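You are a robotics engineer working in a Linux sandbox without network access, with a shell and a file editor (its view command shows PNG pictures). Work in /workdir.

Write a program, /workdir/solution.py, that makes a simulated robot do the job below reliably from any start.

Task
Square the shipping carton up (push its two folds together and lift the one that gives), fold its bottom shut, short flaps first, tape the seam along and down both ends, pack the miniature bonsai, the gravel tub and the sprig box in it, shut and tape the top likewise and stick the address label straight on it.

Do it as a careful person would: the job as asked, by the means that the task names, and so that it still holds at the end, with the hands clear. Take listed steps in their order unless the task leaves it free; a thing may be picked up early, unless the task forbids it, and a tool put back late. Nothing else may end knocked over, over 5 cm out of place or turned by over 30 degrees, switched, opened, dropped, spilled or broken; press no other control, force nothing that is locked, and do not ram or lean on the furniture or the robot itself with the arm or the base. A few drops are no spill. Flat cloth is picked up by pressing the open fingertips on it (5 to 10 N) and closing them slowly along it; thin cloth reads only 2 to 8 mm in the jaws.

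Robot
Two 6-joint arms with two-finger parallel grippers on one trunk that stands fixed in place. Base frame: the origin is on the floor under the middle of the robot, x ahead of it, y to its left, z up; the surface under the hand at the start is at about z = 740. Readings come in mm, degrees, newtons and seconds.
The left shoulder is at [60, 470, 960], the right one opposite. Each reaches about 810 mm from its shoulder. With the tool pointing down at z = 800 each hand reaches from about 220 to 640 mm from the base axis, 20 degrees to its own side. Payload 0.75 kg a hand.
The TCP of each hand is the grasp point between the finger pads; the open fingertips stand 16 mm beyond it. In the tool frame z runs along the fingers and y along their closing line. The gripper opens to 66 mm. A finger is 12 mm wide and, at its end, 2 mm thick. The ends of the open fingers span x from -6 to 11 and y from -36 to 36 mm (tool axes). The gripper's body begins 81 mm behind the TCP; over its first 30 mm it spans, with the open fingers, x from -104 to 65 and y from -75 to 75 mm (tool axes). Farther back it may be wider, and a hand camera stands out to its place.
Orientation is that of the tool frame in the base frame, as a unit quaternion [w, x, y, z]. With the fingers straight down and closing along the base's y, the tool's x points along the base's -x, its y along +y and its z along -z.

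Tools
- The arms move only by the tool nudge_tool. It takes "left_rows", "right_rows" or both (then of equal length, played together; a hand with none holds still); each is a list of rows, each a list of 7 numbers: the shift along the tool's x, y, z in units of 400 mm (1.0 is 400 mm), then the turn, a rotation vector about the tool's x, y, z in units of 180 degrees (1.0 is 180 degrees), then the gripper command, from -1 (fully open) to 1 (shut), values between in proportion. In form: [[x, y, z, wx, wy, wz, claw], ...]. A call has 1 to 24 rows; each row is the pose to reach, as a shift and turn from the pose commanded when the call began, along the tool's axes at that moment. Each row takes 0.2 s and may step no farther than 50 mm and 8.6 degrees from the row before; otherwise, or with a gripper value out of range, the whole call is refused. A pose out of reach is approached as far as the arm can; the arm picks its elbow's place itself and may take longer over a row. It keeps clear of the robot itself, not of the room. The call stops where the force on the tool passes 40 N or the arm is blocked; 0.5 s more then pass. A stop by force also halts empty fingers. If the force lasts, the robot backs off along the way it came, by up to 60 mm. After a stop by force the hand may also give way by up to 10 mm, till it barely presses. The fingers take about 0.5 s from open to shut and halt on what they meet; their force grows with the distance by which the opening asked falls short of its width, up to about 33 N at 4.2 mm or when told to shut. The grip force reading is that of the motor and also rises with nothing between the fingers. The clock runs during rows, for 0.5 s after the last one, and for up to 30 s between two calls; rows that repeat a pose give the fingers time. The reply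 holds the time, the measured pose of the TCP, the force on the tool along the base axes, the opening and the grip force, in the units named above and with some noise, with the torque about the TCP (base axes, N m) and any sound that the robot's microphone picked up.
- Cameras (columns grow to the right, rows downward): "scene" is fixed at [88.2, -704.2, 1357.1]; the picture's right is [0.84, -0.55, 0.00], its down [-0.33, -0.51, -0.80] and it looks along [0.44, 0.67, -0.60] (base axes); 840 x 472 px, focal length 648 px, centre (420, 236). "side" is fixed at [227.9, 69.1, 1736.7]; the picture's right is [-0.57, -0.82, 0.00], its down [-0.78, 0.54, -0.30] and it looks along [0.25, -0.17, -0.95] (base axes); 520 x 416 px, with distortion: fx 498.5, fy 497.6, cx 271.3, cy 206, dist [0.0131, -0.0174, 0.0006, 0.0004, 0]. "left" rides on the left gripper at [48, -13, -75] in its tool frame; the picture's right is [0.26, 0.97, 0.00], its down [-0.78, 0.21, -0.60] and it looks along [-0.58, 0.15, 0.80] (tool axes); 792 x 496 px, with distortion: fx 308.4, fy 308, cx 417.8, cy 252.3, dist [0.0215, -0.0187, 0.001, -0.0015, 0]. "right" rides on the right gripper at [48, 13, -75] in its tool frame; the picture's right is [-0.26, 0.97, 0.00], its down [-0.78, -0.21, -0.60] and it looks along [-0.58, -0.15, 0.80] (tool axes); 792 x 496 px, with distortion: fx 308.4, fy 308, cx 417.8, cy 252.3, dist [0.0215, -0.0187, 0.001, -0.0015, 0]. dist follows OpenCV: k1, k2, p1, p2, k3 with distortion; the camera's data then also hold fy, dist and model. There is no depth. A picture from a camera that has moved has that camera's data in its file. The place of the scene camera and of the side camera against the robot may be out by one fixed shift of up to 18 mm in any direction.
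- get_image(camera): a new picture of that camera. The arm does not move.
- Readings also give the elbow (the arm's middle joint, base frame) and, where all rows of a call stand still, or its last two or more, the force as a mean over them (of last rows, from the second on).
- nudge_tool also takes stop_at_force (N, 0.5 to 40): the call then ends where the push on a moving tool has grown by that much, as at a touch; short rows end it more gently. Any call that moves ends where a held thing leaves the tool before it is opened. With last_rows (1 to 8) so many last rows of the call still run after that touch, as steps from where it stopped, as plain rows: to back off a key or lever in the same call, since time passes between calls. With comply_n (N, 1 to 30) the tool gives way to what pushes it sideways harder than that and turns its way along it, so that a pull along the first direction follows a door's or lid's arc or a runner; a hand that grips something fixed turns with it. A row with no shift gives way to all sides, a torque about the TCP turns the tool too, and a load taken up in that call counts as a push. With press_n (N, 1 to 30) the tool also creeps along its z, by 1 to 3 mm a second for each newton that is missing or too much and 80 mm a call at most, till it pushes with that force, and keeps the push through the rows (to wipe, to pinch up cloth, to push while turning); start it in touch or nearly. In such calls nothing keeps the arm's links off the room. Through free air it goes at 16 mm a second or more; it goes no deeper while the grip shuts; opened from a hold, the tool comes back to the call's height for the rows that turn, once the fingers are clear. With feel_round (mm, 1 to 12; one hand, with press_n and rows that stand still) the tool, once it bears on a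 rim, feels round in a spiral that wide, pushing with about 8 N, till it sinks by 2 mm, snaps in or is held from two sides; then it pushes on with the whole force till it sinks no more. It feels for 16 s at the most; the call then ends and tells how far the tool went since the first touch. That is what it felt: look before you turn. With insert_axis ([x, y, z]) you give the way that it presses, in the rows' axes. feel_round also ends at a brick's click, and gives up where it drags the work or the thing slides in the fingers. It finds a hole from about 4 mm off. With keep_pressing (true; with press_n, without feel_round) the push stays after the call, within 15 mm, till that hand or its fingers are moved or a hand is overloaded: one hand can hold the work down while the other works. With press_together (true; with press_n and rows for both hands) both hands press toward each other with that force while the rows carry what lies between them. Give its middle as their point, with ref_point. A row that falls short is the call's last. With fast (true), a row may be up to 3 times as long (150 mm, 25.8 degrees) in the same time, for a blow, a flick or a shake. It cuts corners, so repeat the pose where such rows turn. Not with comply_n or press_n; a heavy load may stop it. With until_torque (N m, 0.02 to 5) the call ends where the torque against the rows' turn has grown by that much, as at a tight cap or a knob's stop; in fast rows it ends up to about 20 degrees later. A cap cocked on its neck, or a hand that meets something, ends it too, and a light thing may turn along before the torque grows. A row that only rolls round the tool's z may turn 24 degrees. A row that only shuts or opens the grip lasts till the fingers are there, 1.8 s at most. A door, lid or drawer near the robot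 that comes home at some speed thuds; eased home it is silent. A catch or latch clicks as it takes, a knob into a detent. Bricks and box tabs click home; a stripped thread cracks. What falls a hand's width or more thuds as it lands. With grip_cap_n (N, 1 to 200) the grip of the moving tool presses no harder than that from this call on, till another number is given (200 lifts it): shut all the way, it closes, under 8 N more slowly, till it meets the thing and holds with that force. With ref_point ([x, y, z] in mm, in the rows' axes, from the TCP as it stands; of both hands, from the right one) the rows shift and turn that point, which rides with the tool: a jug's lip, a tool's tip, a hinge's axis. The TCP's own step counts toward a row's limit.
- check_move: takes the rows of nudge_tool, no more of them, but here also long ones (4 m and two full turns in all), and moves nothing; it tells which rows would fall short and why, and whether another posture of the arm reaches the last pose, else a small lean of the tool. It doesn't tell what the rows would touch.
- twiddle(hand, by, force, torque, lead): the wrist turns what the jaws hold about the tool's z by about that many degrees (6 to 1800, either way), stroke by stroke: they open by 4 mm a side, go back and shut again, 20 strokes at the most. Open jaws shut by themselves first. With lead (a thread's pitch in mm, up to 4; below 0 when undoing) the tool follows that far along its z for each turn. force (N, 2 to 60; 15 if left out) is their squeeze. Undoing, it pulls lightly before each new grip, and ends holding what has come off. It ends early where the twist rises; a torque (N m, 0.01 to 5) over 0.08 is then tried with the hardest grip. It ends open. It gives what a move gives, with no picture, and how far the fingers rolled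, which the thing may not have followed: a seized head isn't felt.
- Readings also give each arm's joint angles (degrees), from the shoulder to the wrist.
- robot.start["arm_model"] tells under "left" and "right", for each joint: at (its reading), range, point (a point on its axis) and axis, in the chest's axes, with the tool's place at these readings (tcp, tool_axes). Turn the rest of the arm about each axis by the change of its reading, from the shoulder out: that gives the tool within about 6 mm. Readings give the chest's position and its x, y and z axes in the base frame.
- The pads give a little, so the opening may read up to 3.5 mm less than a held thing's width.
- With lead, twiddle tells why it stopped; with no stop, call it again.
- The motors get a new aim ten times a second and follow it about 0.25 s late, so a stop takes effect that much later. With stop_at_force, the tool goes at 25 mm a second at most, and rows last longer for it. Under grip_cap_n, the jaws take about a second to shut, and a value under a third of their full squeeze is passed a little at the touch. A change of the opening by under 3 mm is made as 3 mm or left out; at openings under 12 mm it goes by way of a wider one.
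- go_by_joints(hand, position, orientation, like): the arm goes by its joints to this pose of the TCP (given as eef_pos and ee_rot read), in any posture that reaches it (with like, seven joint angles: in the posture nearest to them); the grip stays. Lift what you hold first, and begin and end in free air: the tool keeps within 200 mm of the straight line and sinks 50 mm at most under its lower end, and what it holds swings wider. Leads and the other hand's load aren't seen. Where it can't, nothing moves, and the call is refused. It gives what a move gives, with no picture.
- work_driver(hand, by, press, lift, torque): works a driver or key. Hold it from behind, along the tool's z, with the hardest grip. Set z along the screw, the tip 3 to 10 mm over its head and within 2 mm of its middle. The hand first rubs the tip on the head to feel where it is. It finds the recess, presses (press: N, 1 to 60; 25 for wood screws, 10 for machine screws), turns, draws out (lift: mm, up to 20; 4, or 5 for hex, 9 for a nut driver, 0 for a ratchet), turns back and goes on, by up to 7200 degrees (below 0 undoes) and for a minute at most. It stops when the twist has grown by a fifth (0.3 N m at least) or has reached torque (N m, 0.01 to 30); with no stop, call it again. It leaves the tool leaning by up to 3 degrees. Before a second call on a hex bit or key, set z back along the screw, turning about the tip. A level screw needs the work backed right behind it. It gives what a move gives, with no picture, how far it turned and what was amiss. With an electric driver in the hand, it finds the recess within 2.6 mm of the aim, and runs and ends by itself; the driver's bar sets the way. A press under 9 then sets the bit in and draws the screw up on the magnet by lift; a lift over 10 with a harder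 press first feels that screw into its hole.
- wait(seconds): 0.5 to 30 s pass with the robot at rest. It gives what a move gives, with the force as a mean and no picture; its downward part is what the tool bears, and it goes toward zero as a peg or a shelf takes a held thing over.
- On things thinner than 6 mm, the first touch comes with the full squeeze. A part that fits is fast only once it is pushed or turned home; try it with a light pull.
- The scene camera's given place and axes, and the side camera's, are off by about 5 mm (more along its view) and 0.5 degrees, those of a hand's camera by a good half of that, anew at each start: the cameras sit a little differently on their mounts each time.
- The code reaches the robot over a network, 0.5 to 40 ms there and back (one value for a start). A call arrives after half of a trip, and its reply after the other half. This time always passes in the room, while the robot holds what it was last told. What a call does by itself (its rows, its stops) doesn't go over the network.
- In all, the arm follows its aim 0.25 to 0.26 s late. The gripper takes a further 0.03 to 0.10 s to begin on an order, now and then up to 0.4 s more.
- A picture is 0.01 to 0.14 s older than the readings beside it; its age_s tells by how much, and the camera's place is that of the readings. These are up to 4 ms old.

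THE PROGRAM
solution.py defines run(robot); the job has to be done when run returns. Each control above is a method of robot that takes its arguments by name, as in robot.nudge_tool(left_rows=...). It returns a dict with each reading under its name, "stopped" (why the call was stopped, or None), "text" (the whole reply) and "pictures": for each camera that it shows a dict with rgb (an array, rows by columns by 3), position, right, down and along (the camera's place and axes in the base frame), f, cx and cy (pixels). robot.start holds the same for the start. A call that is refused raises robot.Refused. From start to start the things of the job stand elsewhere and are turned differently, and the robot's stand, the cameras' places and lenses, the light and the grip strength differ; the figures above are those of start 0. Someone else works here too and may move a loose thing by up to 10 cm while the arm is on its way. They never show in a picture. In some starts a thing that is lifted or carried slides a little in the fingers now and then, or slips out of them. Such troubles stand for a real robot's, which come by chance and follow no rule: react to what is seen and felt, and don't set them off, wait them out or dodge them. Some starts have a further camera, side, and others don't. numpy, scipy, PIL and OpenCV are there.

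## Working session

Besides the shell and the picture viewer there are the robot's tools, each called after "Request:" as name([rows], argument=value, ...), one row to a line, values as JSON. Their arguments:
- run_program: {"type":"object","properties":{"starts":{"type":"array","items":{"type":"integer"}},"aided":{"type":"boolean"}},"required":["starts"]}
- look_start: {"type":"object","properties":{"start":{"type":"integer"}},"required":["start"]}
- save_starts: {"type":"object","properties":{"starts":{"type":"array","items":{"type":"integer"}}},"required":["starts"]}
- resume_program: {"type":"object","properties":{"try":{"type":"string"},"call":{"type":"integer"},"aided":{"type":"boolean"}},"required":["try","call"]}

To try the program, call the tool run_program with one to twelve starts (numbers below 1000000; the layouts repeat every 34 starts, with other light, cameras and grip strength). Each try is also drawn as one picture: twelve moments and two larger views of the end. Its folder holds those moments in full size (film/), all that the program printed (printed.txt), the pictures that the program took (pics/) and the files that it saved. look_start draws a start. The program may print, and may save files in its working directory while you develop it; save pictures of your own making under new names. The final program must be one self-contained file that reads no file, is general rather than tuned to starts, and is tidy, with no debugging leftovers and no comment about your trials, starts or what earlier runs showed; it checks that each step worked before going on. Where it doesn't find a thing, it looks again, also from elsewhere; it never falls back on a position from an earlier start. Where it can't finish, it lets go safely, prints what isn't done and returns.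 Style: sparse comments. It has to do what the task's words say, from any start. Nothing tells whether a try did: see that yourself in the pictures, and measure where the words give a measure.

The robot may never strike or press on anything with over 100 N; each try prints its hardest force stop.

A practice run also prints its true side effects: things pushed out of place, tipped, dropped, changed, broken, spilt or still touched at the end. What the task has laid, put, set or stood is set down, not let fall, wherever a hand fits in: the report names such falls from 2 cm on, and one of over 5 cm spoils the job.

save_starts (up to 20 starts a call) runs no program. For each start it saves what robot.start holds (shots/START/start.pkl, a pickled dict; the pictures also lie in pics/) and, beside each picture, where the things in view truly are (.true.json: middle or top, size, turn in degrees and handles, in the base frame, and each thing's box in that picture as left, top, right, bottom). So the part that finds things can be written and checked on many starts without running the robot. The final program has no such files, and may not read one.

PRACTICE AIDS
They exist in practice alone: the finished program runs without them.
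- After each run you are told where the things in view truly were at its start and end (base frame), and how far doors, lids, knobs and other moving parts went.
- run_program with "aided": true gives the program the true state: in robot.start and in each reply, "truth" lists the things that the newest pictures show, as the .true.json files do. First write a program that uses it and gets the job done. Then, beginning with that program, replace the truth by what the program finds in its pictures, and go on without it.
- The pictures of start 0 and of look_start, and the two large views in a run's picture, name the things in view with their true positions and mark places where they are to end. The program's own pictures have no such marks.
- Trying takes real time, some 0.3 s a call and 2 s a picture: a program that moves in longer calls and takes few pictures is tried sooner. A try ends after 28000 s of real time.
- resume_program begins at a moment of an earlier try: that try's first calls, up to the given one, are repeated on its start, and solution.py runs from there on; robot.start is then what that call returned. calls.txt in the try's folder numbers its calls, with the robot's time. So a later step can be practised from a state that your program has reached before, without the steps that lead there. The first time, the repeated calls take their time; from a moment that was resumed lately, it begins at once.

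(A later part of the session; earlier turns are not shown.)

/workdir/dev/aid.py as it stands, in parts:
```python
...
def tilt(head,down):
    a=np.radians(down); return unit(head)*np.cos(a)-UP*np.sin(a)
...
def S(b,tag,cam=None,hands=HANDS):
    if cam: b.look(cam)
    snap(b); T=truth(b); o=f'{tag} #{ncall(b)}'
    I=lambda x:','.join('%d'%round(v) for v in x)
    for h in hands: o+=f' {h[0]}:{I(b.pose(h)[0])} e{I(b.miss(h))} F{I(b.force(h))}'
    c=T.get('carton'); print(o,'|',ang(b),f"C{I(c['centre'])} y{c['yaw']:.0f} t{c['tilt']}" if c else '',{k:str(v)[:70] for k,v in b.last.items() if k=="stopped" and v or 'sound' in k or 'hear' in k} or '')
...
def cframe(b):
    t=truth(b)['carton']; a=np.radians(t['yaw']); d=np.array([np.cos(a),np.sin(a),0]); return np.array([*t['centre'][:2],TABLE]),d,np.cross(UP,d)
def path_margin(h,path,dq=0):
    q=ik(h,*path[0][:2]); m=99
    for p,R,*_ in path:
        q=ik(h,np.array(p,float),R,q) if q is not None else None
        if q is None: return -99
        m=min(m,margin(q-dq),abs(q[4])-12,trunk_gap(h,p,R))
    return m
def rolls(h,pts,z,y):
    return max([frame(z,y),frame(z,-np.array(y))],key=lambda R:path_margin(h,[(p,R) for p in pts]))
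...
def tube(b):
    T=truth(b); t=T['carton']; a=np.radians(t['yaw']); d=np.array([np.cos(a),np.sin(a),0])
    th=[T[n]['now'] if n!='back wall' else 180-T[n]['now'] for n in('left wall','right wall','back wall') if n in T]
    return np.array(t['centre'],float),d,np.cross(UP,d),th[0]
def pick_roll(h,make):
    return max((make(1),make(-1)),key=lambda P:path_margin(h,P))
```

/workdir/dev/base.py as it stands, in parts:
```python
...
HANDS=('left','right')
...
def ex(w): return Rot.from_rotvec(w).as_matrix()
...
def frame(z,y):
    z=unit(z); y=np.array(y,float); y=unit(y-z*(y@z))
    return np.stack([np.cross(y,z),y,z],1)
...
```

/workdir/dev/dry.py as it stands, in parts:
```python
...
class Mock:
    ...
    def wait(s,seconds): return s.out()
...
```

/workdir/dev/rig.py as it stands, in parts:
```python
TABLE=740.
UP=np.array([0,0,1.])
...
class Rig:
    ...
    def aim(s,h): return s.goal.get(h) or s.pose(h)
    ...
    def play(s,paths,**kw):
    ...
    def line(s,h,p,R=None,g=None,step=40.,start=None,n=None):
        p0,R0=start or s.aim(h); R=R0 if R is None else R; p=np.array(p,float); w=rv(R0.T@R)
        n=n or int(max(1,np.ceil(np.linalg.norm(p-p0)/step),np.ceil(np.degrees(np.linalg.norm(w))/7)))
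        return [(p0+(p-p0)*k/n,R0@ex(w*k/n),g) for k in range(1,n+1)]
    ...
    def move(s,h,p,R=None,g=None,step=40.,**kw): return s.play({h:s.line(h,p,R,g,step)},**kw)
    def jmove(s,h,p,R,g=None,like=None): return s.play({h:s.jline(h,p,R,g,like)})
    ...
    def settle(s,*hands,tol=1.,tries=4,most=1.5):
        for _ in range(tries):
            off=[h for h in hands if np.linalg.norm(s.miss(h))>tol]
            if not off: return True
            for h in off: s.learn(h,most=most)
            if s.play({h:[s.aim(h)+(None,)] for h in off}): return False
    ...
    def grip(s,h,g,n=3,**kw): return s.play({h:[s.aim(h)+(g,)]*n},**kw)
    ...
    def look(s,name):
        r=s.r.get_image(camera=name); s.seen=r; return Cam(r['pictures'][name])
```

```bash
cd /workdir && ./last && ./mo scene 4 400 250,0,700,330 1:
```

```text
/workdir/runs/039_start7
free #70 l:446,84,898 e0,-1,-3 F0,0,-2 r:451,-343,875 e0,-1,-3 F2,0,-2 | kb-1.2 lt-0.1 lw23.7 rb1.3 rt0.1 rw23.7 C451,-70,742 y-91 t0 
-31.446469323647307 [ 428.7 -184.4  998. ]
  ! right hand out of reach, approached as far as the arm can: row 15 (row 15: the arm would meet the robot's body; short by 4.0 mm and 1.0 degrees)
  ! right hand out of reach, approached as far as the arm can: row 1 (row 1: the arm would meet the robot's body; short by 36.0 mm and 1.0 degrees)
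  ! right hand out of reach, approached as far as the arm can: row 2 (row 2: the arm would meet the robot's body; short by 13.0 mm and 0.0 degrees)
pinch #76 l:447,84,902 e1,-1,0 F2,-1,-2 r:304,-258,847 e2,2,1 F0,1,-1 | kb-1.2 fb0.2 ft0.6 lt-0.1 lw23.7 rb1.3 rw23.7 C451,-70,742 y-91 t0 
half #78 l:447,84,902 e1,-1,1 F1,-2,-1 r:361,-222,973 e4,-2,5 F0,0,-2 | kb-1.2 fb0.2 ft0.6 lt-0.1 lw23.7 rb1.3 rw23.7 C451,-70,742 y-91 t0 
up #80 l:447,84,903 e2,-1,1 F2,-1,-1 r:432,-186,1003 e3,-2,5 F-4,-2,-1 | kb-1.2 fb0.2 ft0.6 lt-0.1 lw23.7 rw23.7 C451,-70,742 y-91 t0 
down #82 l:448,84,903 e2,-1,1 F1,0,-3 r:432,-186,997 e3,-1,5 F0,-1,2 | kb-1.2 fb0.2 ft0.6 lt-0.1 lw23.7 rw23.7 C451,-70,742 y-91 t0 
both #88 l:450,-28,986 e-2,0,-5 F-1,0,-2 r:431,-186,995 e3,-1,3 F0,0,1 | kb-1.2 fb0.2 lt-0.1 lw23.7 rb1.3 rt0.1 rw23.7 C451,-70,742 y-91 t0 
t75 #90 l:407,-77,992 e-1,-1,1 F-6,7,-2 r:474,-139,999 e3,-4,7 F-6,-4,-2 | kb-1.2 fb0.2 lt-0.1 lw23.7 rb1.3 rt0.1 rw23.7 C451,-70,742 y-91 t0 
Traceback (most recent call last):
  File "solution.py", line 291, in to
    def to(t0,t1): b.play({h:[(p+s*(e(t)-e(th)),Q,None) for t in np.linspace(t0,t1,7)[1:]] for h,p,Q,s in(('left',g,R,-1),('right',pr,RR,1))}); S(b,f't{t1}','scene')
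                   ~~~~~~^^^^^^^^^^^^^^^^^^^^^^^^^^^^^^^^^^^^^^^^^^^^^^^^^^^^^^^^^^^^^^^^^^^^^^^^^^^^^^^^^^^^^^^^^^^^^^^^^^^^^^^^^^^^^^^^^^^^^
  File "solution.py", line 143, in play
    for q,(_,_,g) in zip(s.joints(h,v),v):
                         ~~~~~~~~^^^^^
  File "solution.py", line 136, in joints
    if q is None or margin(q-s.dq[h])<0 or abs(q[4])<8: raise ValueError(f'{h} hand cannot reach {np.round(p)} {q}')
                                                        ^^^^^^^^^^^^^^^^^^^^^^^^^^^^^^^^^^^^^^^^^^^^^^^^^^^^^^^^^^^^
ValueError: left hand cannot reach [407. -82. 991.] None
/workdir/runs/039_start7 8 (586, 1600, 3)
```

View /workdir/tmp/m.png

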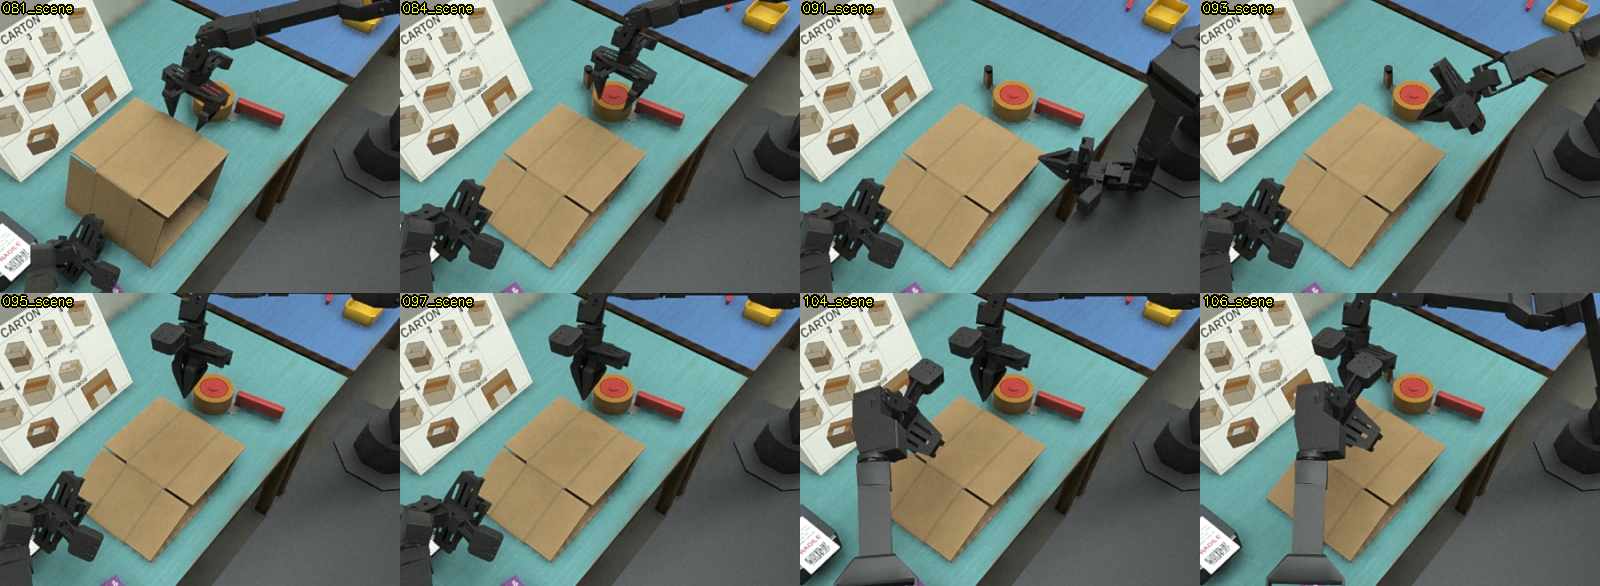

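```bash
cd /workdir && cat > dev/x_t.py <<'E'
def fold(c,d,t): a=np.radians(t); return c+d*(110+150*np.cos(a))+UP*(3.5+150*np.sin(a))
def main(b):
    b.look('scene'); c,d,v=cframe(b); pr,RR=b.aim('right'); pl,RL=b.aim('left'); b.push['left']=np.zeros(3)
    for k in range(3): b.wait(10); S(b,'hold','scene')
    b.play({'right':[(pr+fold(c,d,t)-fold(c,d,70)+d*(70-t)*.3,RR,None) for t in range(65,29,-5)],'left':[(pl,RL,None)]})
    b.play({'right':b.line('right',b.aim('right')[0]+d*20+UP*60),'left':b.line('left',pl-d*30+UP*150)}); S(b,'free','scene')
    b.wait(20); S(b,'later','scene')
E
./mk dev/x_t.py 038 66
```

```text
dry ok, calls 12
```

Request:
resume_program(try="038_start7", call=66, aided=true)

```text
start 7: the program ran to its end; ended at 127 s after 12 calls; force stops 0; side effects: none; picture: runs/040_start7/film.png
truly, at the start (base frame, mm): shipping carton middle [450.0, -55.0, 742.0], turned -90.0 degrees; miniature bonsai middle [456.0, 315.0, 783.0], turned -162.0 degrees; shipping carton inside top [400.0, -55.0, 818.0], turned -90.0 degrees; gravel tub middle [312.0, 283.0, 771.0], turned 174.0 degrees; sprig box middle [315.0, 152.0, 757.0], turned -12.0 degrees; address label middle [555.0, 220.0, 815.0], turned -90.0 degrees; shipping carton front bottom flap middle [356.0, -55.0, 742.0], turned to 0.0 degrees (shut 90.0, open 0.0); shipping carton left bottom flap middle [360.0, -20.0, 748.0], turned to 0.0 degrees (shut 90.0, open 0.0); shipping carton back bottom flap middle [356.0, -205.0, 751.0], turned to 0.0 degrees (shut 90.0, open 0.0); shipping carton left wall middle [450.0, -20.0, 748.0], turned to 2.0 degrees (shut 90.0, open 0.0); shipping carton back wall middle [450.0, -205.0, 751.0], turned to 178.0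 degrees (shut 90.0, open 0.0); label feeder middle [581.0, 220.0, 777.0], turned -90.0 degrees; shipping carton left top flap middle [540.0, -20.0, 748.0], turned to 0.0 degrees (shut 90.0, open 0.0); shipping carton front top flap middle [544.0, -55.0, 742.0], turned to 0.0 degrees (shut 90.0, open 0.0); shipping carton back top flap middle [544.0, -205.0, 751.0], turned to 0.0 degrees (shut 90.0, open 0.0); red tape gun middle [464.0, -456.0, 769.0], turned 10.0 degrees
truly, at the end (base frame, mm): shipping carton middle [452.0, -70.0, 742.0], turned -90.0 degrees; miniature bonsai middle [456.0, 315.0, 783.0], turned -162.0 degrees; shipping carton inside top [402.0, -69.0, 818.0], turned -90.0 degrees; gravel tub middle [312.0, 283.0, 771.0], turned 174.0 degrees; sprig box middle [315.0, 152.0, 757.0], turned -12.0 degrees; address label middle [555.0, 220.0, 815.0], turned -90.0 degrees; shipping carton right wall middle [450.0, -245.0, 780.0], turned to 30.8 degrees (shut 90.0, open 0.0); red tape gun middle [464.0, -456.0, 769.0], turned 10.0 degrees; shipping carton back wall middle [451.0, -199.0, 822.0], turned to 149.2 degrees (shut 90.0, open 0.0); shipping carton left wall middle [452.0, -23.0, 784.0], turned to 30.8 degrees (shut 90.0, open 0.0); shipping carton right bottom flap middle [360.0, -244.0, 781.0], turned to 1.2 degrees (shut 90.0, open 0.0); shipping carton right top flap middle [540.0, -246.0, 780.0], turned to 0.1 degrees (shut 90.0, open 0.0); shipping carton left bottom flap middle [362.0, -23.0, 784.0], turned to 0.0 degrees (shut 90.0, open 0.0); shipping carton back bottom flap middle [357.0, -198.0, 823.0], turned to -1.2 degrees (shut 90.0, open 0.0); shipping carton left top flap middle [542.0, -24.0, 784.0], turned to -0.1 degrees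 (shut 90.0, open 0.0); shipping carton back top flap middle [544.0, -199.0, 822.0], turned to 0.0 degrees (shut 90.0, open 0.0)
truly, parts that move: shipping carton front bottom flap turns from 90 (shut) to 0 (open) degrees: 0 at the start, 0 to 0.1 on the way, 0.1 at the end; shipping carton left bottom flap turns from 90 (shut) to 0 (open) degrees: 0 at the start, 0 to 0 on the way, 0 at the end; shipping carton back bottom flap turns from 90 (shut) to 0 (open) degrees: 0 at the start, -1.2 to 0 on the way, -1.2 at the end; shipping carton left wall turns from 90 (shut) to 0 (open) degrees: 2 at the start, 2 to 73.1 on the way, 30.8 at the end; shipping carton back wall turns from 90 (shut) to 0 (open) degrees: 178 at the start, 106.9 to 178 on the way, 149.2 at the end; shipping carton left top flap turns from 90 (shut) to 0 (open) degrees: 0 at the start, -0.1 to 0 on the way, -0.1 at the end; shipping carton front top flap turns from 90 (shut) to 0 (open) degrees: 0 at the start, 0 to 0.6 on the way, 0.6 at the end; shipping carton back top flap turns from 90 (shut) to 0 (open) degrees: 0 at the start, 0 to 0 on the way, 0 at the end
```

```bash
cd /workdir && ./last
```

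```text
/workdir/runs/040_start7
hold #69 l:444,53,752 e-2,-2,1 F1,5,0 r:456,-238,886 e6,-7,3 F-3,-3,2 | kb-1.2 fb0.1 ft0.6 lt-0.1 lw72.6 rb1.3 rt0.1 rw72.6 C454,-72,742 y-90 t0 
hold #71 l:444,53,752 e-2,-2,1 F-1,4,2 r:457,-237,886 e6,-6,3 F-1,-3,3 | kb-1.2 fb0.1 ft0.6 lt-0.1 lw72.9 rb1.2 rt0.1 rw72.9 C454,-72,742 y-90 t0 
hold #73 l:444,53,752 e-2,-2,1 F0,4,1 r:457,-237,886 e6,-5,3 F-1,-3,4 | kb-1.2 fb0.1 ft0.6 lt-0.1 lw73.1 rb1.2 rt0.1 rw73.1 C454,-72,742 y-90 t0 
free #76 l:447,84,899 e1,-1,-2 F2,-2,-2 r:452,-341,875 e1,0,-2 F2,0,-1 | kb-1.2 lt-0.1 lw30.8 rb1.2 rt0.1 rw30.8 C452,-70,742 y-90 t0 
later #78 l:448,84,903 e2,-1,2 F2,-2,0 r:452,-342,878 e1,0,1 F1,1,-1 | kb-1.2 lt-0.1 lw30.8 rb1.2 rt0.1 rw30.8 C452,-70,742 y-90 t0 
```

```bash
cd /workdir
cat > dev/x_t.py <<'E'
def fold(c,d,t): a=np.radians(t); return c+d*(110+150*np.cos(a))+UP*(3.5+150*np.sin(a))
def main(b):
    b.look('scene'); c,d,v=cframe(b); pr,RR=b.aim('right'); pl,RL=b.aim('left'); b.push['left']=d*2
    f0=fold(c,d,70)+d*3
    def at(t,lean,off=0):
        M=ex(v*np.radians(lean)*np.sign(np.cross(v,UP)@-d)); return fold(c,d,t)+d*(3+off)+M@(pr-f0),M@RR,None
    b.play({'right':[at(70,l) for l in(6,12,18,24)]}); S(b,'lean','scene')
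    for ts in((74,78,82),(86,90),(94,98),(102,106)):
        b.play({'right':[at(t,24) for t in ts],'left':[(pl,RL,None)]}); S(b,f't{ts[-1]}','scene')
    b.wait(2); b.push['left']=np.zeros(3)
    b.play({'right':[at(t,24*min(1,(t-30)/40),(106-t)*.3) for t in range(100,34,-5)],'left':[(pl,RL,None)]})
    b.play({'right':b.line('right',b.aim('right')[0]+d*20+UP*60),'left':b.line('left',pl-d*30+UP*150)}); S(b,'free','scene')
E
./mk dev/x_t.py 038 66
```

```text
dry ok, calls 15
```

Request:
resume_program(try="038_start7", call=66, aided=true)

```text
start 7: the program ran to its end; ended at 84 s after 15 calls; force stops 0; side effects: none; picture: runs/041_start7/film.png
truly, at the start (base frame, mm): shipping carton middle [450.0, -55.0, 742.0], turned -90.0 degrees; miniature bonsai middle [456.0, 315.0, 783.0], turned -162.0 degrees; shipping carton inside top [400.0, -55.0, 818.0], turned -90.0 degrees; gravel tub middle [312.0, 283.0, 771.0], turned 174.0 degrees; sprig box middle [315.0, 152.0, 757.0], turned -12.0 degrees; address label middle [555.0, 220.0, 815.0], turned -90.0 degrees; shipping carton front bottom flap middle [356.0, -55.0, 742.0], turned to 0.0 degrees (shut 90.0, open 0.0); shipping carton left bottom flap middle [360.0, -20.0, 748.0], turned to 0.0 degrees (shut 90.0, open 0.0); shipping carton back bottom flap middle [356.0, -205.0, 751.0], turned to 0.0 degrees (shut 90.0, open 0.0); shipping carton left wall middle [450.0, -20.0, 748.0], turned to 2.0 degrees (shut 90.0, open 0.0); shipping carton back wall middle [450.0, -205.0, 751.0], turned to 178.0 degrees (shut 90.0, open 0.0); label feeder middle [581.0, 220.0, 777.0], turned -90.0 degrees; shipping carton left top flap middle [540.0, -20.0, 748.0], turned to 0.0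 degrees (shut 90.0, open 0.0); shipping carton front top flap middle [544.0, -55.0, 742.0], turned to 0.0 degrees (shut 90.0, open 0.0); shipping carton back top flap middle [544.0, -205.0, 751.0], turned to 0.0 degrees (shut 90.0, open 0.0); red tape gun middle [464.0, -456.0, 769.0], turned 10.0 degrees
truly, at the end (base frame, mm): shipping carton middle [454.0, -88.0, 742.0], turned -90.0 degrees; miniature bonsai middle [456.0, 315.0, 783.0], turned -162.0 degrees; gravel tub middle [312.0, 283.0, 771.0], turned 174.0 degrees; sprig box middle [315.0, 152.0, 757.0], turned -12.0 degrees; address label middle [555.0, 220.0, 815.0], turned -90.0 degrees; shipping carton left wall middle [455.0, -11.0, 811.0], turned to 61.8 degrees (shut 90.0, open 0.0); shipping carton right wall middle [454.0, -235.0, 809.0], turned to 61.8 degrees (shut 90.0, open 0.0); shipping carton left bottom flap middle [365.0, -11.0, 811.0], turned to 0.0 degrees (shut 90.0, open 0.0); shipping carton left top flap middle [544.0, -11.0, 811.0], turned to -0.1 degrees (shut 90.0, open 0.0); shipping carton right bottom flap middle [364.0, -234.0, 809.0], turned to 1.3 degrees (shut 90.0, open 0.0); red tape gun middle [464.0, -456.0, 769.0], turned 10.0 degrees; shipping carton right top flap middle [544.0, -235.0, 809.0], turned to 0.1 degrees (shut 90.0, open 0.0); shipping carton back wall middle [454.0, -158.0, 878.0], turned to 118.2 degrees (shut 90.0, open 0.0); shipping carton back bottom flap middle [360.0, -158.0, 878.0], turned to -1.2 degrees (shut 90.0, open 0.0); shipping carton back top flap middle [548.0, -159.0, 878.0], turned to 0.0 degrees (shut 90.0, open 0.0); label feeder middle [581.0, 220.0, 777.0], turned -90.0 degrees
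truly, parts that move: shipping carton front bottom flap turns from 90 (shut) to 0 (open) degrees: 0 at the start, 0 to 0.2 on the way, 0.2 at the end; shipping carton left bottom flap turns from 90 (shut) to 0 (open) degrees: 0 at the start, 0 to 0 on the way, 0 at the end; shipping carton back bottom flap turns from 90 (shut) to 0 (open) degrees: 0 at the start, -1.2 to 0 on the way, -1.2 at the end; shipping carton left wall turns from 90 (shut) to 0 (open) degrees: 2 at the start, 2 to 117.1 on the way, 61.8 at the end; shipping carton back wall turns from 90 (shut) to 0 (open) degrees: 178 at the start, 62.9 to 178 on the way, 118.2 at the end; shipping carton left top flap turns from 90 (shut) to 0 (open) degrees: 0 at the start, -0.1 to 0 on the way, -0.1 at the end; shipping carton front top flap turns from 90 (shut) to 0 (open) degrees: 0 at the start, 0 to 0.6 on the way, 0.6 at the end; shipping carton back top flap turns from 90 (shut) to 0 (open) degrees: 0 at the start, 0 to 0 on the way, 0 at the end
```

```bash
cd /workdir && ./last
```

```text
/workdir/runs/041_start7
lean #69 l:444,53,753 e-2,-2,1 F2,4,-1 r:457,-241,888 e6,-9,7 F-4,-7,6 | kb-1.2 fb0.1 ft0.6 lt-0.1 lw70.2 rb1.3 rt0.1 rw70.2 C454,-72,742 y-90 t0 
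t82 #71 l:444,54,752 e-1,-1,1 F0,1,1 r:457,-210,896 e6,-8,7 F-3,-6,7 | kb-1.2 fb0.1 ft0.6 lt-0.1 lw82.7 rb1.3 rt0.1 rw82.7 C455,-72,742 y-90 t0 
t90 #73 l:445,54,752 e-1,-1,1 F-3,3,3 r:457,-186,898 e6,-5,7 F-3,-6,5 | kb-1.2 fb0.1 ft0.6 lt-0.1 lw92.1 rb1.3 rt0.1 rw92.1 C455,-72,742 y-90 t0 
t98 #75 l:445,54,752 e-1,-1,1 F0,1,1 r:457,-168,896 e6,-9,8 F-6,-9,7 | kb-1.2 fb0.1 ft0.6 lt-0.1 lw98.8 rb1.3 rt0.1 rw98.8 C455,-72,743 y-90 t0 
t106 #77 l:445,55,752 e-1,0,1 F-2,4,4 r:463,-158,886 e12,-19,2 F-5,-11,4 | kb-1.2 fb0.1 ft0.6 lt-0.1 lw116.3 rb1.3 rt0.1 rw116.3 C458,-98,747 y-89 t3 
free #81 l:448,84,901 e2,-1,-1 F3,-2,-2 r:451,-344,886 e0,0,-2 F2,1,-2 | kb-1.2 lt-0.1 lw61.8 rb1.3 rt0.1 rw61.8 C454,-88,742 y-90 t0 
```

```bash
cd /workdir
cat > dev/x_t.py <<'E'
def main(b):
    b.look('scene'); c,d,v,th=tube(b); c[2]=TABLE
    top=lambda t:c+d*(70+150*np.cos(np.radians(t)))+UP*(7+150*np.sin(np.radians(t)))
    zl=tilt(d,41); pl=c-d*122+UP*1-zl*16; RL=b.aim('left')[1]
    zr=tilt(-d+v*.0,65); RR=frame(zr,v); RR=RR if RR[:,0]@d<0 else frame(zr,-v); tip=zr*16+RR[:,0]*-6
    b.play({'left':b.line('left',pl+UP*60),'right':b.line('right',b.aim('right')[0]+UP*70)})
    b.play({'left':b.line('left',pl),'right':b.line('right',top(th)-tip+UP*25,RR)}); b.settle(*HANDS); pl=pl+d*13
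    b.push['left']=d*1.5; b.push['right']=-UP*3
    b.play({'left':b.line('left',pl,step=5),'right':b.line('right',top(th)-tip-UP*2,step=6)}); S(b,'touch','scene')
    def arc(t0,t1,slide=0): 
        b.play({'right':[(top(t)-tip-UP*2+d*slide*(top(t1 if t1<100 else 100)-top(t))@np.outer(d,d)@d,RR,None) for t in np.linspace(t0,t1,5)[1:]]}); S(b,f't{t1}','scene')
    b.push['right']=-UP*3-d*2; arc(th,80); arc(80,97)
    b.push['left']=np.zeros(3); b.move('left',pl-d*70+UP*20); S(b,'lout','scene')
    b.push['right']=-UP*4; arc(97,115,.5); arc(115,130,.5); arc(130,145,.5); b.wait(3); b.push['right']=np.zeros(3); arc(145,105,.5)
    b.move('right',b.aim('right')[0]+UP*40+d*20); S(b,'free','scene')
E
./mk dev/x_t.py 041 81
```

```text
dry ok, calls 26
```

Request:
resume_program(try="041_start7", call=81, aided=true)

```text
start 7: the program ran to its end; ended at 104 s after 26 calls; force stops 0; side effects: post label is still touched; post carton left is still touched; picture: runs/042_start7/film.png
truly, at the start (base frame, mm): shipping carton middle [450.0, -55.0, 742.0], turned -90.0 degrees; miniature bonsai middle [456.0, 315.0, 783.0], turned -162.0 degrees; shipping carton inside top [400.0, -55.0, 818.0], turned -90.0 degrees; gravel tub middle [312.0, 283.0, 771.0], turned 174.0 degrees; sprig box middle [315.0, 152.0, 757.0], turned -12.0 degrees; address label middle [555.0, 220.0, 815.0], turned -90.0 degrees; shipping carton front bottom flap middle [356.0, -55.0, 742.0], turned to 0.0 degrees (shut 90.0, open 0.0); shipping carton left bottom flap middle [360.0, -20.0, 748.0], turned to 0.0 degrees (shut 90.0, open 0.0); shipping carton back bottom flap middle [356.0, -205.0, 751.0], turned to 0.0 degrees (shut 90.0, open 0.0); shipping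 carton left wall middle [450.0, -20.0, 748.0], turned to 2.0 degrees (shut 90.0, open 0.0); shipping carton back wall middle [450.0, -205.0, 751.0], turned to 178.0 degrees (shut 90.0, open 0.0); label feeder middle [581.0, 220.0, 777.0], turned -90.0 degrees; shipping carton left top flap middle [540.0, -20.0, 748.0], turned to 0.0 degrees (shut 90.0, open 0.0); shipping carton front top flap middle [544.0, -55.0, 742.0], turned to 0.0 degrees (shut 90.0, open 0.0); shipping carton back top flap middle [544.0, -205.0, 751.0], turned to 0.0 degrees (shut 90.0, open 0.0); red tape gun middle [464.0, -456.0, 769.0], turned 10.0 degrees
truly, at the end (base frame, mm): shipping carton middle [426.0, 7.0, 742.0], turned -92.0 degrees; miniature bonsai middle [456.0, 315.0, 783.0], turned -162.0 degrees; shipping carton inside top [376.0, 8.0, 818.0], turned -92.0 degrees; gravel tub middle [312.0, 283.0, 771.0], turned 174.0 degrees; sprig box middle [315.0, 152.0, 757.0], turned -12.0 degrees; address label middle [555.0, 220.0, 816.0], turned -90.0 degrees; shipping carton left wall middle [427.0, 45.0, 767.0], turned to 16.4 degrees (shut 90.0, open 0.0); shipping carton left top flap middle [517.0, 42.0, 767.0], turned to -0.1 degrees (shut 90.0, open 0.0); shipping carton front top flap middle [519.0, 3.0, 742.0], turned to 0.6 degrees (shut 90.0, open 0.0); shipping carton left bottom flap middle [337.0, 48.0, 767.0], turned to 0.0 degrees (shut 90.0, open 0.0); shipping carton front bottom flap middle [332.0, 10.0, 742.0], turned to 0.2 degrees (shut 90.0, open 0.0); shipping carton back wall middle [421.0, -137.0, 788.0], turned to 163.6 degrees (shut 90.0, open 0.0); shipping carton back top flap middle [515.0, -140.0, 788.0], turned to 0.0 degrees (shut 90.0, open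 0.0); label feeder middle [581.0, 220.0, 777.0], turned -90.0 degrees; shipping carton right wall middle [419.0, -176.0, 763.0], turned to 16.4 degrees (shut 90.0, open 0.0); shipping carton back bottom flap middle [327.0, -134.0, 789.0], turned to -1.2 degrees (shut 90.0, open 0.0)
truly, parts that move: shipping carton front bottom flap turns from 90 (shut) to 0 (open) degrees: 0 at the start, 0 to 0.2 on the way, 0.2 at the end; shipping carton left bottom flap turns from 90 (shut) to 0 (open) degrees: 0 at the start, 0 to 0 on the way, 0 at the end; shipping carton back bottom flap turns from 90 (shut) to 0 (open) degrees: 0 at the start, -1.2 to 0 on the way, -1.2 at the end; shipping carton left wall turns from 90 (shut) to 0 (open) degrees: 2 at the start, 2 to 117.1 on the way, 16.4 at the end; shipping carton back wall turns from 90 (shut) to 0 (open) degrees: 178 at the start, 62.9 to 178 on the way, 163.6 at the end; shipping carton left top flap turns from 90 (shut) to 0 (open) degrees: 0 at the start, -0.1 to 0 on the way, -0.1 at the end; shipping carton front top flap turns from 90 (shut) to 0 (open) degrees: 0 at the start, 0 to 0.6 on the way, 0.6 at the end; shipping carton back top flap turns from 90 (shut) to 0 (open) degrees: 0 at the start, 0 to 0 on the way, 0 at the end
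```

```bash
cd /workdir && ./last
```

```text
/workdir/runs/042_start7
touch #90 l:458,38,752 e4,5,1 F-2,6,5 r:451,-232,891 e-3,-2,-3 F1,-1,4 | kb-1.2 fb0.2 ft0.6 lt-0.1 lw61.4 rb1.3 rt0.1 rw61.4 C455,-87,742 y-90 t0 
t80 #92 l:458,37,752 e4,4,1 F-4,6,5 r:449,-180,906 e-5,5,-4 F-3,-3,-2 | kb-1.2 fb0.2 ft0.6 lt-0.1 lw61.3 rb1.3 rt0.1 rw61.3 C455,-87,742 y-90 t0 
t97 #94 l:458,37,752 e4,4,1 F-4,5,5 r:448,-138,907 e-6,3,-4 F-4,-2,-1 | kb-1.2 fb0.2 ft0.6 lt-0.1 lw60.9 rb1.3 rt0.1 rw60.9 C455,-88,742 y-90 t0 
lout #96 l:453,105,765 e-1,1,-6 F4,-2,-3 r:448,-138,907 e-6,3,-4 F-3,-2,0 | kb-1.2 fb0.2 lt-0.1 lw60.9 rb1.3 rt0.1 rw60.9 C455,-88,742 y-90 t0 
t115 #98 l:452,105,766 e-2,2,-6 F4,-2,-3 r:434,-119,873 e-2,-4,-6 F0,-1,2 | kb-1.2 fb0.2 lt-0.1 lw49.9 rb1.2 rt0.1 rw49.9 C447,-56,742 y-90 t0 
t130 #100 l:452,105,766 e-2,2,-6 F4,-2,-3 r:417,-102,835 e-2,-4,-7 F1,0,3 | kb-1.2 ft0.6 lt-0.1 lw30.8 rb1.2 rt0.1 rw30.8 C432,-9,742 y-91 t0 
t145 #102 l:452,105,766 e-2,2,-6 F3,-2,-4 r:404,-88,794 e-2,-4,-6 F1,0,2 | kb-1.2 fb0.2 ft0.6 lt-0.1 lw13.8 rb1.2 rw13.8 C426,7,742 y-92 t0 
t105 #105 l:452,105,767 e-2,2,-5 F4,-1,-2 r:448,-125,899 e1,2,-1 F0,0,-3 | kb-1.2 fb0.2 ft0.6 lt-0.1 lw16.0 rt0.1 rw16.0 C426,7,742 y-92 t0 
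free #107 l:452,105,767 e-2,2,-5 F3,-1,-2 r:447,-146,941 e-1,1,0 F1,0,-1 | kb-1.2 fb0.2 ft0.6 lt-0.1 lw16.4 rw16.4 C426,7,742 y-92 t0 
```

```bash
cd /workdir
cat > dev/x_up.py <<'E'
def fold(c,d,t): a=np.radians(t); return c+d*(110+150*np.cos(a))+UP*(3.5+150*np.sin(a))
def main(b):
    b.look('scene'); c,d,v=cframe(b); pr,RR=b.aim('right'); pl,RL=b.aim('left'); b.push['left']=np.zeros(3); b.wait(4)
    f0=fold(c,d,98); P=[]
    for t in range(93,39,-5):
        M=ex(-v*np.radians(24*np.clip((75-t)/30,0,1))*np.sign(np.cross(v,UP)@-d)); P.append((fold(c,d,t)+d*(98-t)*.3+M@(pr-f0),M@RR,None))
    b.play({'right':P,'left':[(pl,RL,None)]})
    b.play({'right':b.line('right',b.aim('right')[0]+d*40+UP*90),'left':b.line('left',pl-d*20+UP*150)}); S(b,'free','scene')
    c,d,v,th=tube(b); th=th if th<70 else 46; c[2]=TABLE; a=np.radians(th); u=150*np.cos(a); mid=c+d*u/2+UP*(3.5+75*np.sin(a))
    z=tilt(v+d*.75,8); g=c+d*(u-62)-v*120+UP*(12+150*np.sin(a)); end=np.array([385,-5,740+132.])
    def make(s):
        R=frame(z,UP*s); P=[(g-z*42,R,46),(g,R,46)]
        for t in np.linspace(0,1,14)[1:]:
            f=t*np.pi/2; M=ex(-d*f); m=mid+(end-mid)*t; m[2]=TABLE+132*np.sin(f)+(mid[2]-TABLE)*np.cos(f)+min(t*30,8)
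            P.append((m+M@(g-mid),M@R,0))
        return P
    P=pick_roll('left',make); print(th,path_margin('left',P),P[-1][0])
    b.jmove('left',P[0][0]+UP*50,P[0][1],46); b.move('left',P[0][0]); b.settle('left'); b.move('left',g,step=15); b.grip('left',0,4); S(b,'pinch','scene')
    b.play({'left':P[2:8]}); S(b,'half','scene'); b.play({'left':P[8:]}); S(b,'up','scene')
    b.move('left',P[-1][0]-UP*7); S(b,'down','scene')
    c,d,v,th=tube(b); z=tilt(-d,55); g=c+d*72; g[2]=TABLE+264-14
    if c[2]<800: g=end+d*20-v*54+UP*118; th=46
    R=rolls('right',[g,g-z*60],z,v); b.jmove('right',g-z*70,R,44); b.settle('right'); b.move('right',g,step=15); b.grip('right',0,4); S(b,'both','scene')
    pl,RL=b.aim('left'); e=lambda t:150*(d*np.cos(np.radians(t))+v*np.sin(np.radians(t)))
    def to(t0,t1): b.play({h:[(p+s*(e(t)-e(th)),Q,None) for t in np.linspace(t0,t1,7)[1:]] for h,p,Q,s in(('left',pl,RL,.4),('right',g,R,-.6))}); S(b,f't{t1}','scene')
    to(th,90); to(90,120); to(120,148); b.wait(3); to(148,100)
    b.grip('right',44); S(b,'rel','scene'); b.grip('left',44); S(b,'rel','scene')
E
./mk dev/x_up.py 041 75 | cut -c1-200; head -c 300 tmp/out.txt
```

```text
dry ok, calls 42
free #80 l:453,77,912 e7,2,11 F0,1,1 r:457,-358,948 e7,-12,15 F-6,-9,7 | kb-1.2 fb0.1 ft0.6 lt-0.1 lw98.8 rb1.3 rt0.1 rw98.8 C455,-72,743 y-90 t0 
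46 7.076207836855815 [ 447.5    4.9 1000. ]
pinch #90 l:336,-115,867 e1,-1,7 F0,1,1 r:457,-358,948 e7,-12,15 F-6,-9,7 | kb-1.2 fb0.1 ft0.6 lt-0.1 lw98.8 
```

Request:
resume_program(try="041_start7", call=75, aided=true)

```text
start 7: the program ran to its end; ended at 122 s after 36 calls; force stops 0; side effects: none; picture: runs/043_start7/film.png
truly, at the start (base frame, mm): shipping carton middle [450.0, -55.0, 742.0], turned -90.0 degrees; miniature bonsai middle [456.0, 315.0, 783.0], turned -162.0 degrees; shipping carton inside top [400.0, -55.0, 818.0], turned -90.0 degrees; gravel tub middle [312.0, 283.0, 771.0], turned 174.0 degrees; sprig box middle [315.0, 152.0, 757.0], turned -12.0 degrees; address label middle [555.0, 220.0, 815.0], turned -90.0 degrees; shipping carton front bottom flap middle [356.0, -55.0, 742.0], turned to 0.0 degrees (shut 90.0, open 0.0); shipping carton left bottom flap middle [360.0, -20.0, 748.0], turned to 0.0 degrees (shut 90.0, open 0.0); shipping carton back bottom flap middle [356.0, -205.0, 751.0], turned to 0.0 degrees (shut 90.0, open 0.0); shipping carton left wall middle [450.0, -20.0, 748.0], turned to 2.0 degrees (shut 90.0, open 0.0); shipping carton back wall middle [450.0, -205.0, 751.0], turned to 178.0 degrees (shut 90.0, open 0.0); label feeder middle [581.0, 220.0, 777.0], turned -90.0 degrees; shipping carton left top flap middle [540.0, -20.0, 748.0], turned to 0.0 degrees (shut 90.0, open 0.0); shipping carton front top flap middle [544.0, -55.0, 742.0], turned to 0.0 degrees (shut 90.0, open 0.0); shipping carton back top flap middle [544.0, -205.0, 751.0], turned to 0.0 degrees (shut 90.0, open 0.0); red tape gun middle [464.0, -456.0, 769.0], turned 10.0 degrees
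truly, at the end (base frame, mm): shipping carton middle [294.0, -7.0, 871.0], turned -94.0 degrees; miniature bonsai middle [456.0, 315.0, 783.0], turned -162.0 degrees; shipping carton inside top [371.0, -12.0, 921.0], turned -94.0 degrees; gravel tub middle [312.0, 283.0, 771.0], turned 174.0 degrees; sprig box middle [266.0, 163.0, 757.0], turned -20.0 degrees; address label middle [555.0, 220.0, 815.0], turned -90.0 degrees; shipping carton back bottom flap middle [449.0, -6.0, 965.0], turned to -1.4 degrees (shut 90.0, open 0.0); shipping carton right bottom flap middle [363.0, -119.0, 961.0], turned to -1.4 degrees (shut 90.0, open 0.0); shipping carton front bottom flap middle [293.0, -7.0, 965.0], turned to -1.3 degrees (shut 90.0, open 0.0); shipping carton left bottom flap middle [379.0, 105.0, 961.0], turned to 0.0 degrees (shut 90.0, open 0.0); shipping carton back wall middle [448.0, -6.0, 871.0], turned to 85.6 degrees (shut 90.0, open 0.0); shipping carton right wall middle [363.0, -118.0, 871.0], turned to 94.4 degrees (shut 90.0, open 0.0); shipping carton left wall middle [379.0, 105.0, 871.0], turned to 94.4 degrees (shut 90.0, open 0.0); shipping carton back top flap middle [447.0, -6.0, 778.0], turned to 1.6 degrees (shut 90.0, open 0.0); shipping carton right top flap middle [363.0, -118.0, 782.0], turned to 0.1 degrees (shut 90.0, open 0.0); shipping carton left top flap middle [379.0, 105.0, 782.0], turned to -0.1 degrees (shut 90.0, open 0.0)
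truly, parts that move: shipping carton front bottom flap turns from 90 (shut) to 0 (open) degrees: 0 at the start, -4.4 to 0.3 on the way, -1.3 at the end; shipping carton left bottom flap turns from 90 (shut) to 0 (open) degrees: 0 at the start, 0 to 0 on the way, 0 at the end; shipping carton back bottom flap turns from 90 (shut) to 0 (open) degrees: 0 at the start, -3.9 to 0 on the way, -1.4 at the end; shipping carton left wall turns from 90 (shut) to 0 (open) degrees: 2 at the start, 2 to 135 on the way, 94.4 at the end; shipping carton back wall turns from 90 (shut) to 0 (open) degrees: 178 at the start, 45 to 178 on the way, 85.6 at the end; shipping carton left top flap turns from 90 (shut) to 0 (open) degrees: 0 at the start, -0.1 to 0 on the way, -0.1 at the end; shipping carton front top flap turns from 90 (shut) to 0 (open) degrees: 0 at the start, 0 to 1.4 on the way, 1.4 at the end; shipping carton back top flap turns from 90 (shut) to 0 (open) degrees: 0 at the start, -0.1 to 1.8 on the way, 1.6 at the end
```

```bash
cd /workdir && ./last && ./mo scene 4 400 250,0,700,330 2:
```

```text
/workdir/runs/043_start7
free #80 l:446,75,896 e0,0,-5 F0,0,-3 r:452,-346,931 e1,-1,-3 F0,0,-3 | kb-1.2 lt-0.1 lw47.9 rb1.3 rt0.1 rw47.9 C453,-71,742 y-90 t0 
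47.9 10.102293529586376 [ 449.1    6.7 1000. ]
pinch #87 l:333,-110,865 e0,-1,1 F0,0,0 r:453,-346,934 e2,-1,1 F1,1,-1 | kb-3.9 fb0.3 lw46.6 rb1.2 rt0.1 rw46.6 C453,-64,748 y-91 t3 
half #89 l:378,-55,1005 e3,1,-3 F0,1,-3 r:453,-346,934 e2,-1,1 F1,1,-1 | kb-3.1 fb0.3 lw47.6 rb1.2 rt0.1 rw47.6 C386,-3,838 y-93 t44 
up #91 l:451,10,995 e2,3,-5 F-8,6,-3 r:453,-346,934 e2,-1,1 F1,0,-1 | kb-2.4 fb0.3 lt-0.1 lw51.9 rb1.2 rw51.9 C324,53,881 y-94 t93 
down #93 l:454,10,993 e4,3,0 F6,-3,8 r:453,-346,934 e2,-1,1 F1,1,-1 | kb-1.9 fb0.3 lt-0.1 lw51.9 rb1.2 rw51.9 C324,51,881 y-94 t95 
both #98 l:451,9,993 e2,2,0 F2,0,4 r:322,-22,992 e3,-1,2 F0,-1,0 | kb-2.8 kt-0.1 fb-4.4 ft1.4 lw52.7 rb1.4 rt0.1 rw52.7 C321,50,880 y-95 t94 
t90 #100 l:459,38,993 e-5,-5,0 F7,-8,3 r:294,-74,991 e-2,1,1 F2,4,1 | kb-3.8 kt0.6 fb-2.8 ft1.4 lw86.4 rb1.4 rt0.1 rw86.4 C294,-2,878 y-94 t93 
t120 #102 l:456,68,993 e-3,-5,0 F7,-6,2 r:301,-119,991 e-4,1,1 F4,5,0 | kb-3.6 kt0.5 fb-2.5 lt-0.1 lw115.1 rb1.0 rt0.1 rw115.1 C300,-47,877 y-94 t92 
t148 #104 l:439,90,993 e-1,-6,0 F7,-9,2 r:323,-147,991 e-10,7,1 F-4,3,1 | kb-2.7 kt0.4 fb-2.3 lt-0.1 lw135.0 rb-2.7 rt0.1 rw135.0 C317,-75,877 y-91 t93 
t100 #107 l:461,54,994 e-3,1,1 F-7,5,0 r:295,-91,991 e-1,-1,1 F-2,-3,0 | kb-3.7 kt1.5 fb-2.2 ft1.4 lw99.9 rb-1.5 rt0.1 rw99.9 C295,-18,878 y-95 t92 
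rel #109 l:462,54,994 e-2,1,1 F-7,4,-1 r:294,-90,992 e-2,0,2 F-2,-1,0 | kb-3.6 kt1.8 fb-1.3 ft1.4 lw95.9 rb-1.8 rt0.1 rw95.9 C295,-9,879 y-95 t93 
rel #111 l:462,54,991 e-3,1,-2 F-7,4,-2 r:294,-90,992 e-2,0,2 F-2,-1,0 | kb-1.4 kt1.6 fb-1.3 lt-0.1 lw94.4 rb-1.4 rt0.1 rw94.4 C294,-7,871 y-94 t90 
/workdir/runs/043_start7 12 (879, 1600, 3)
```

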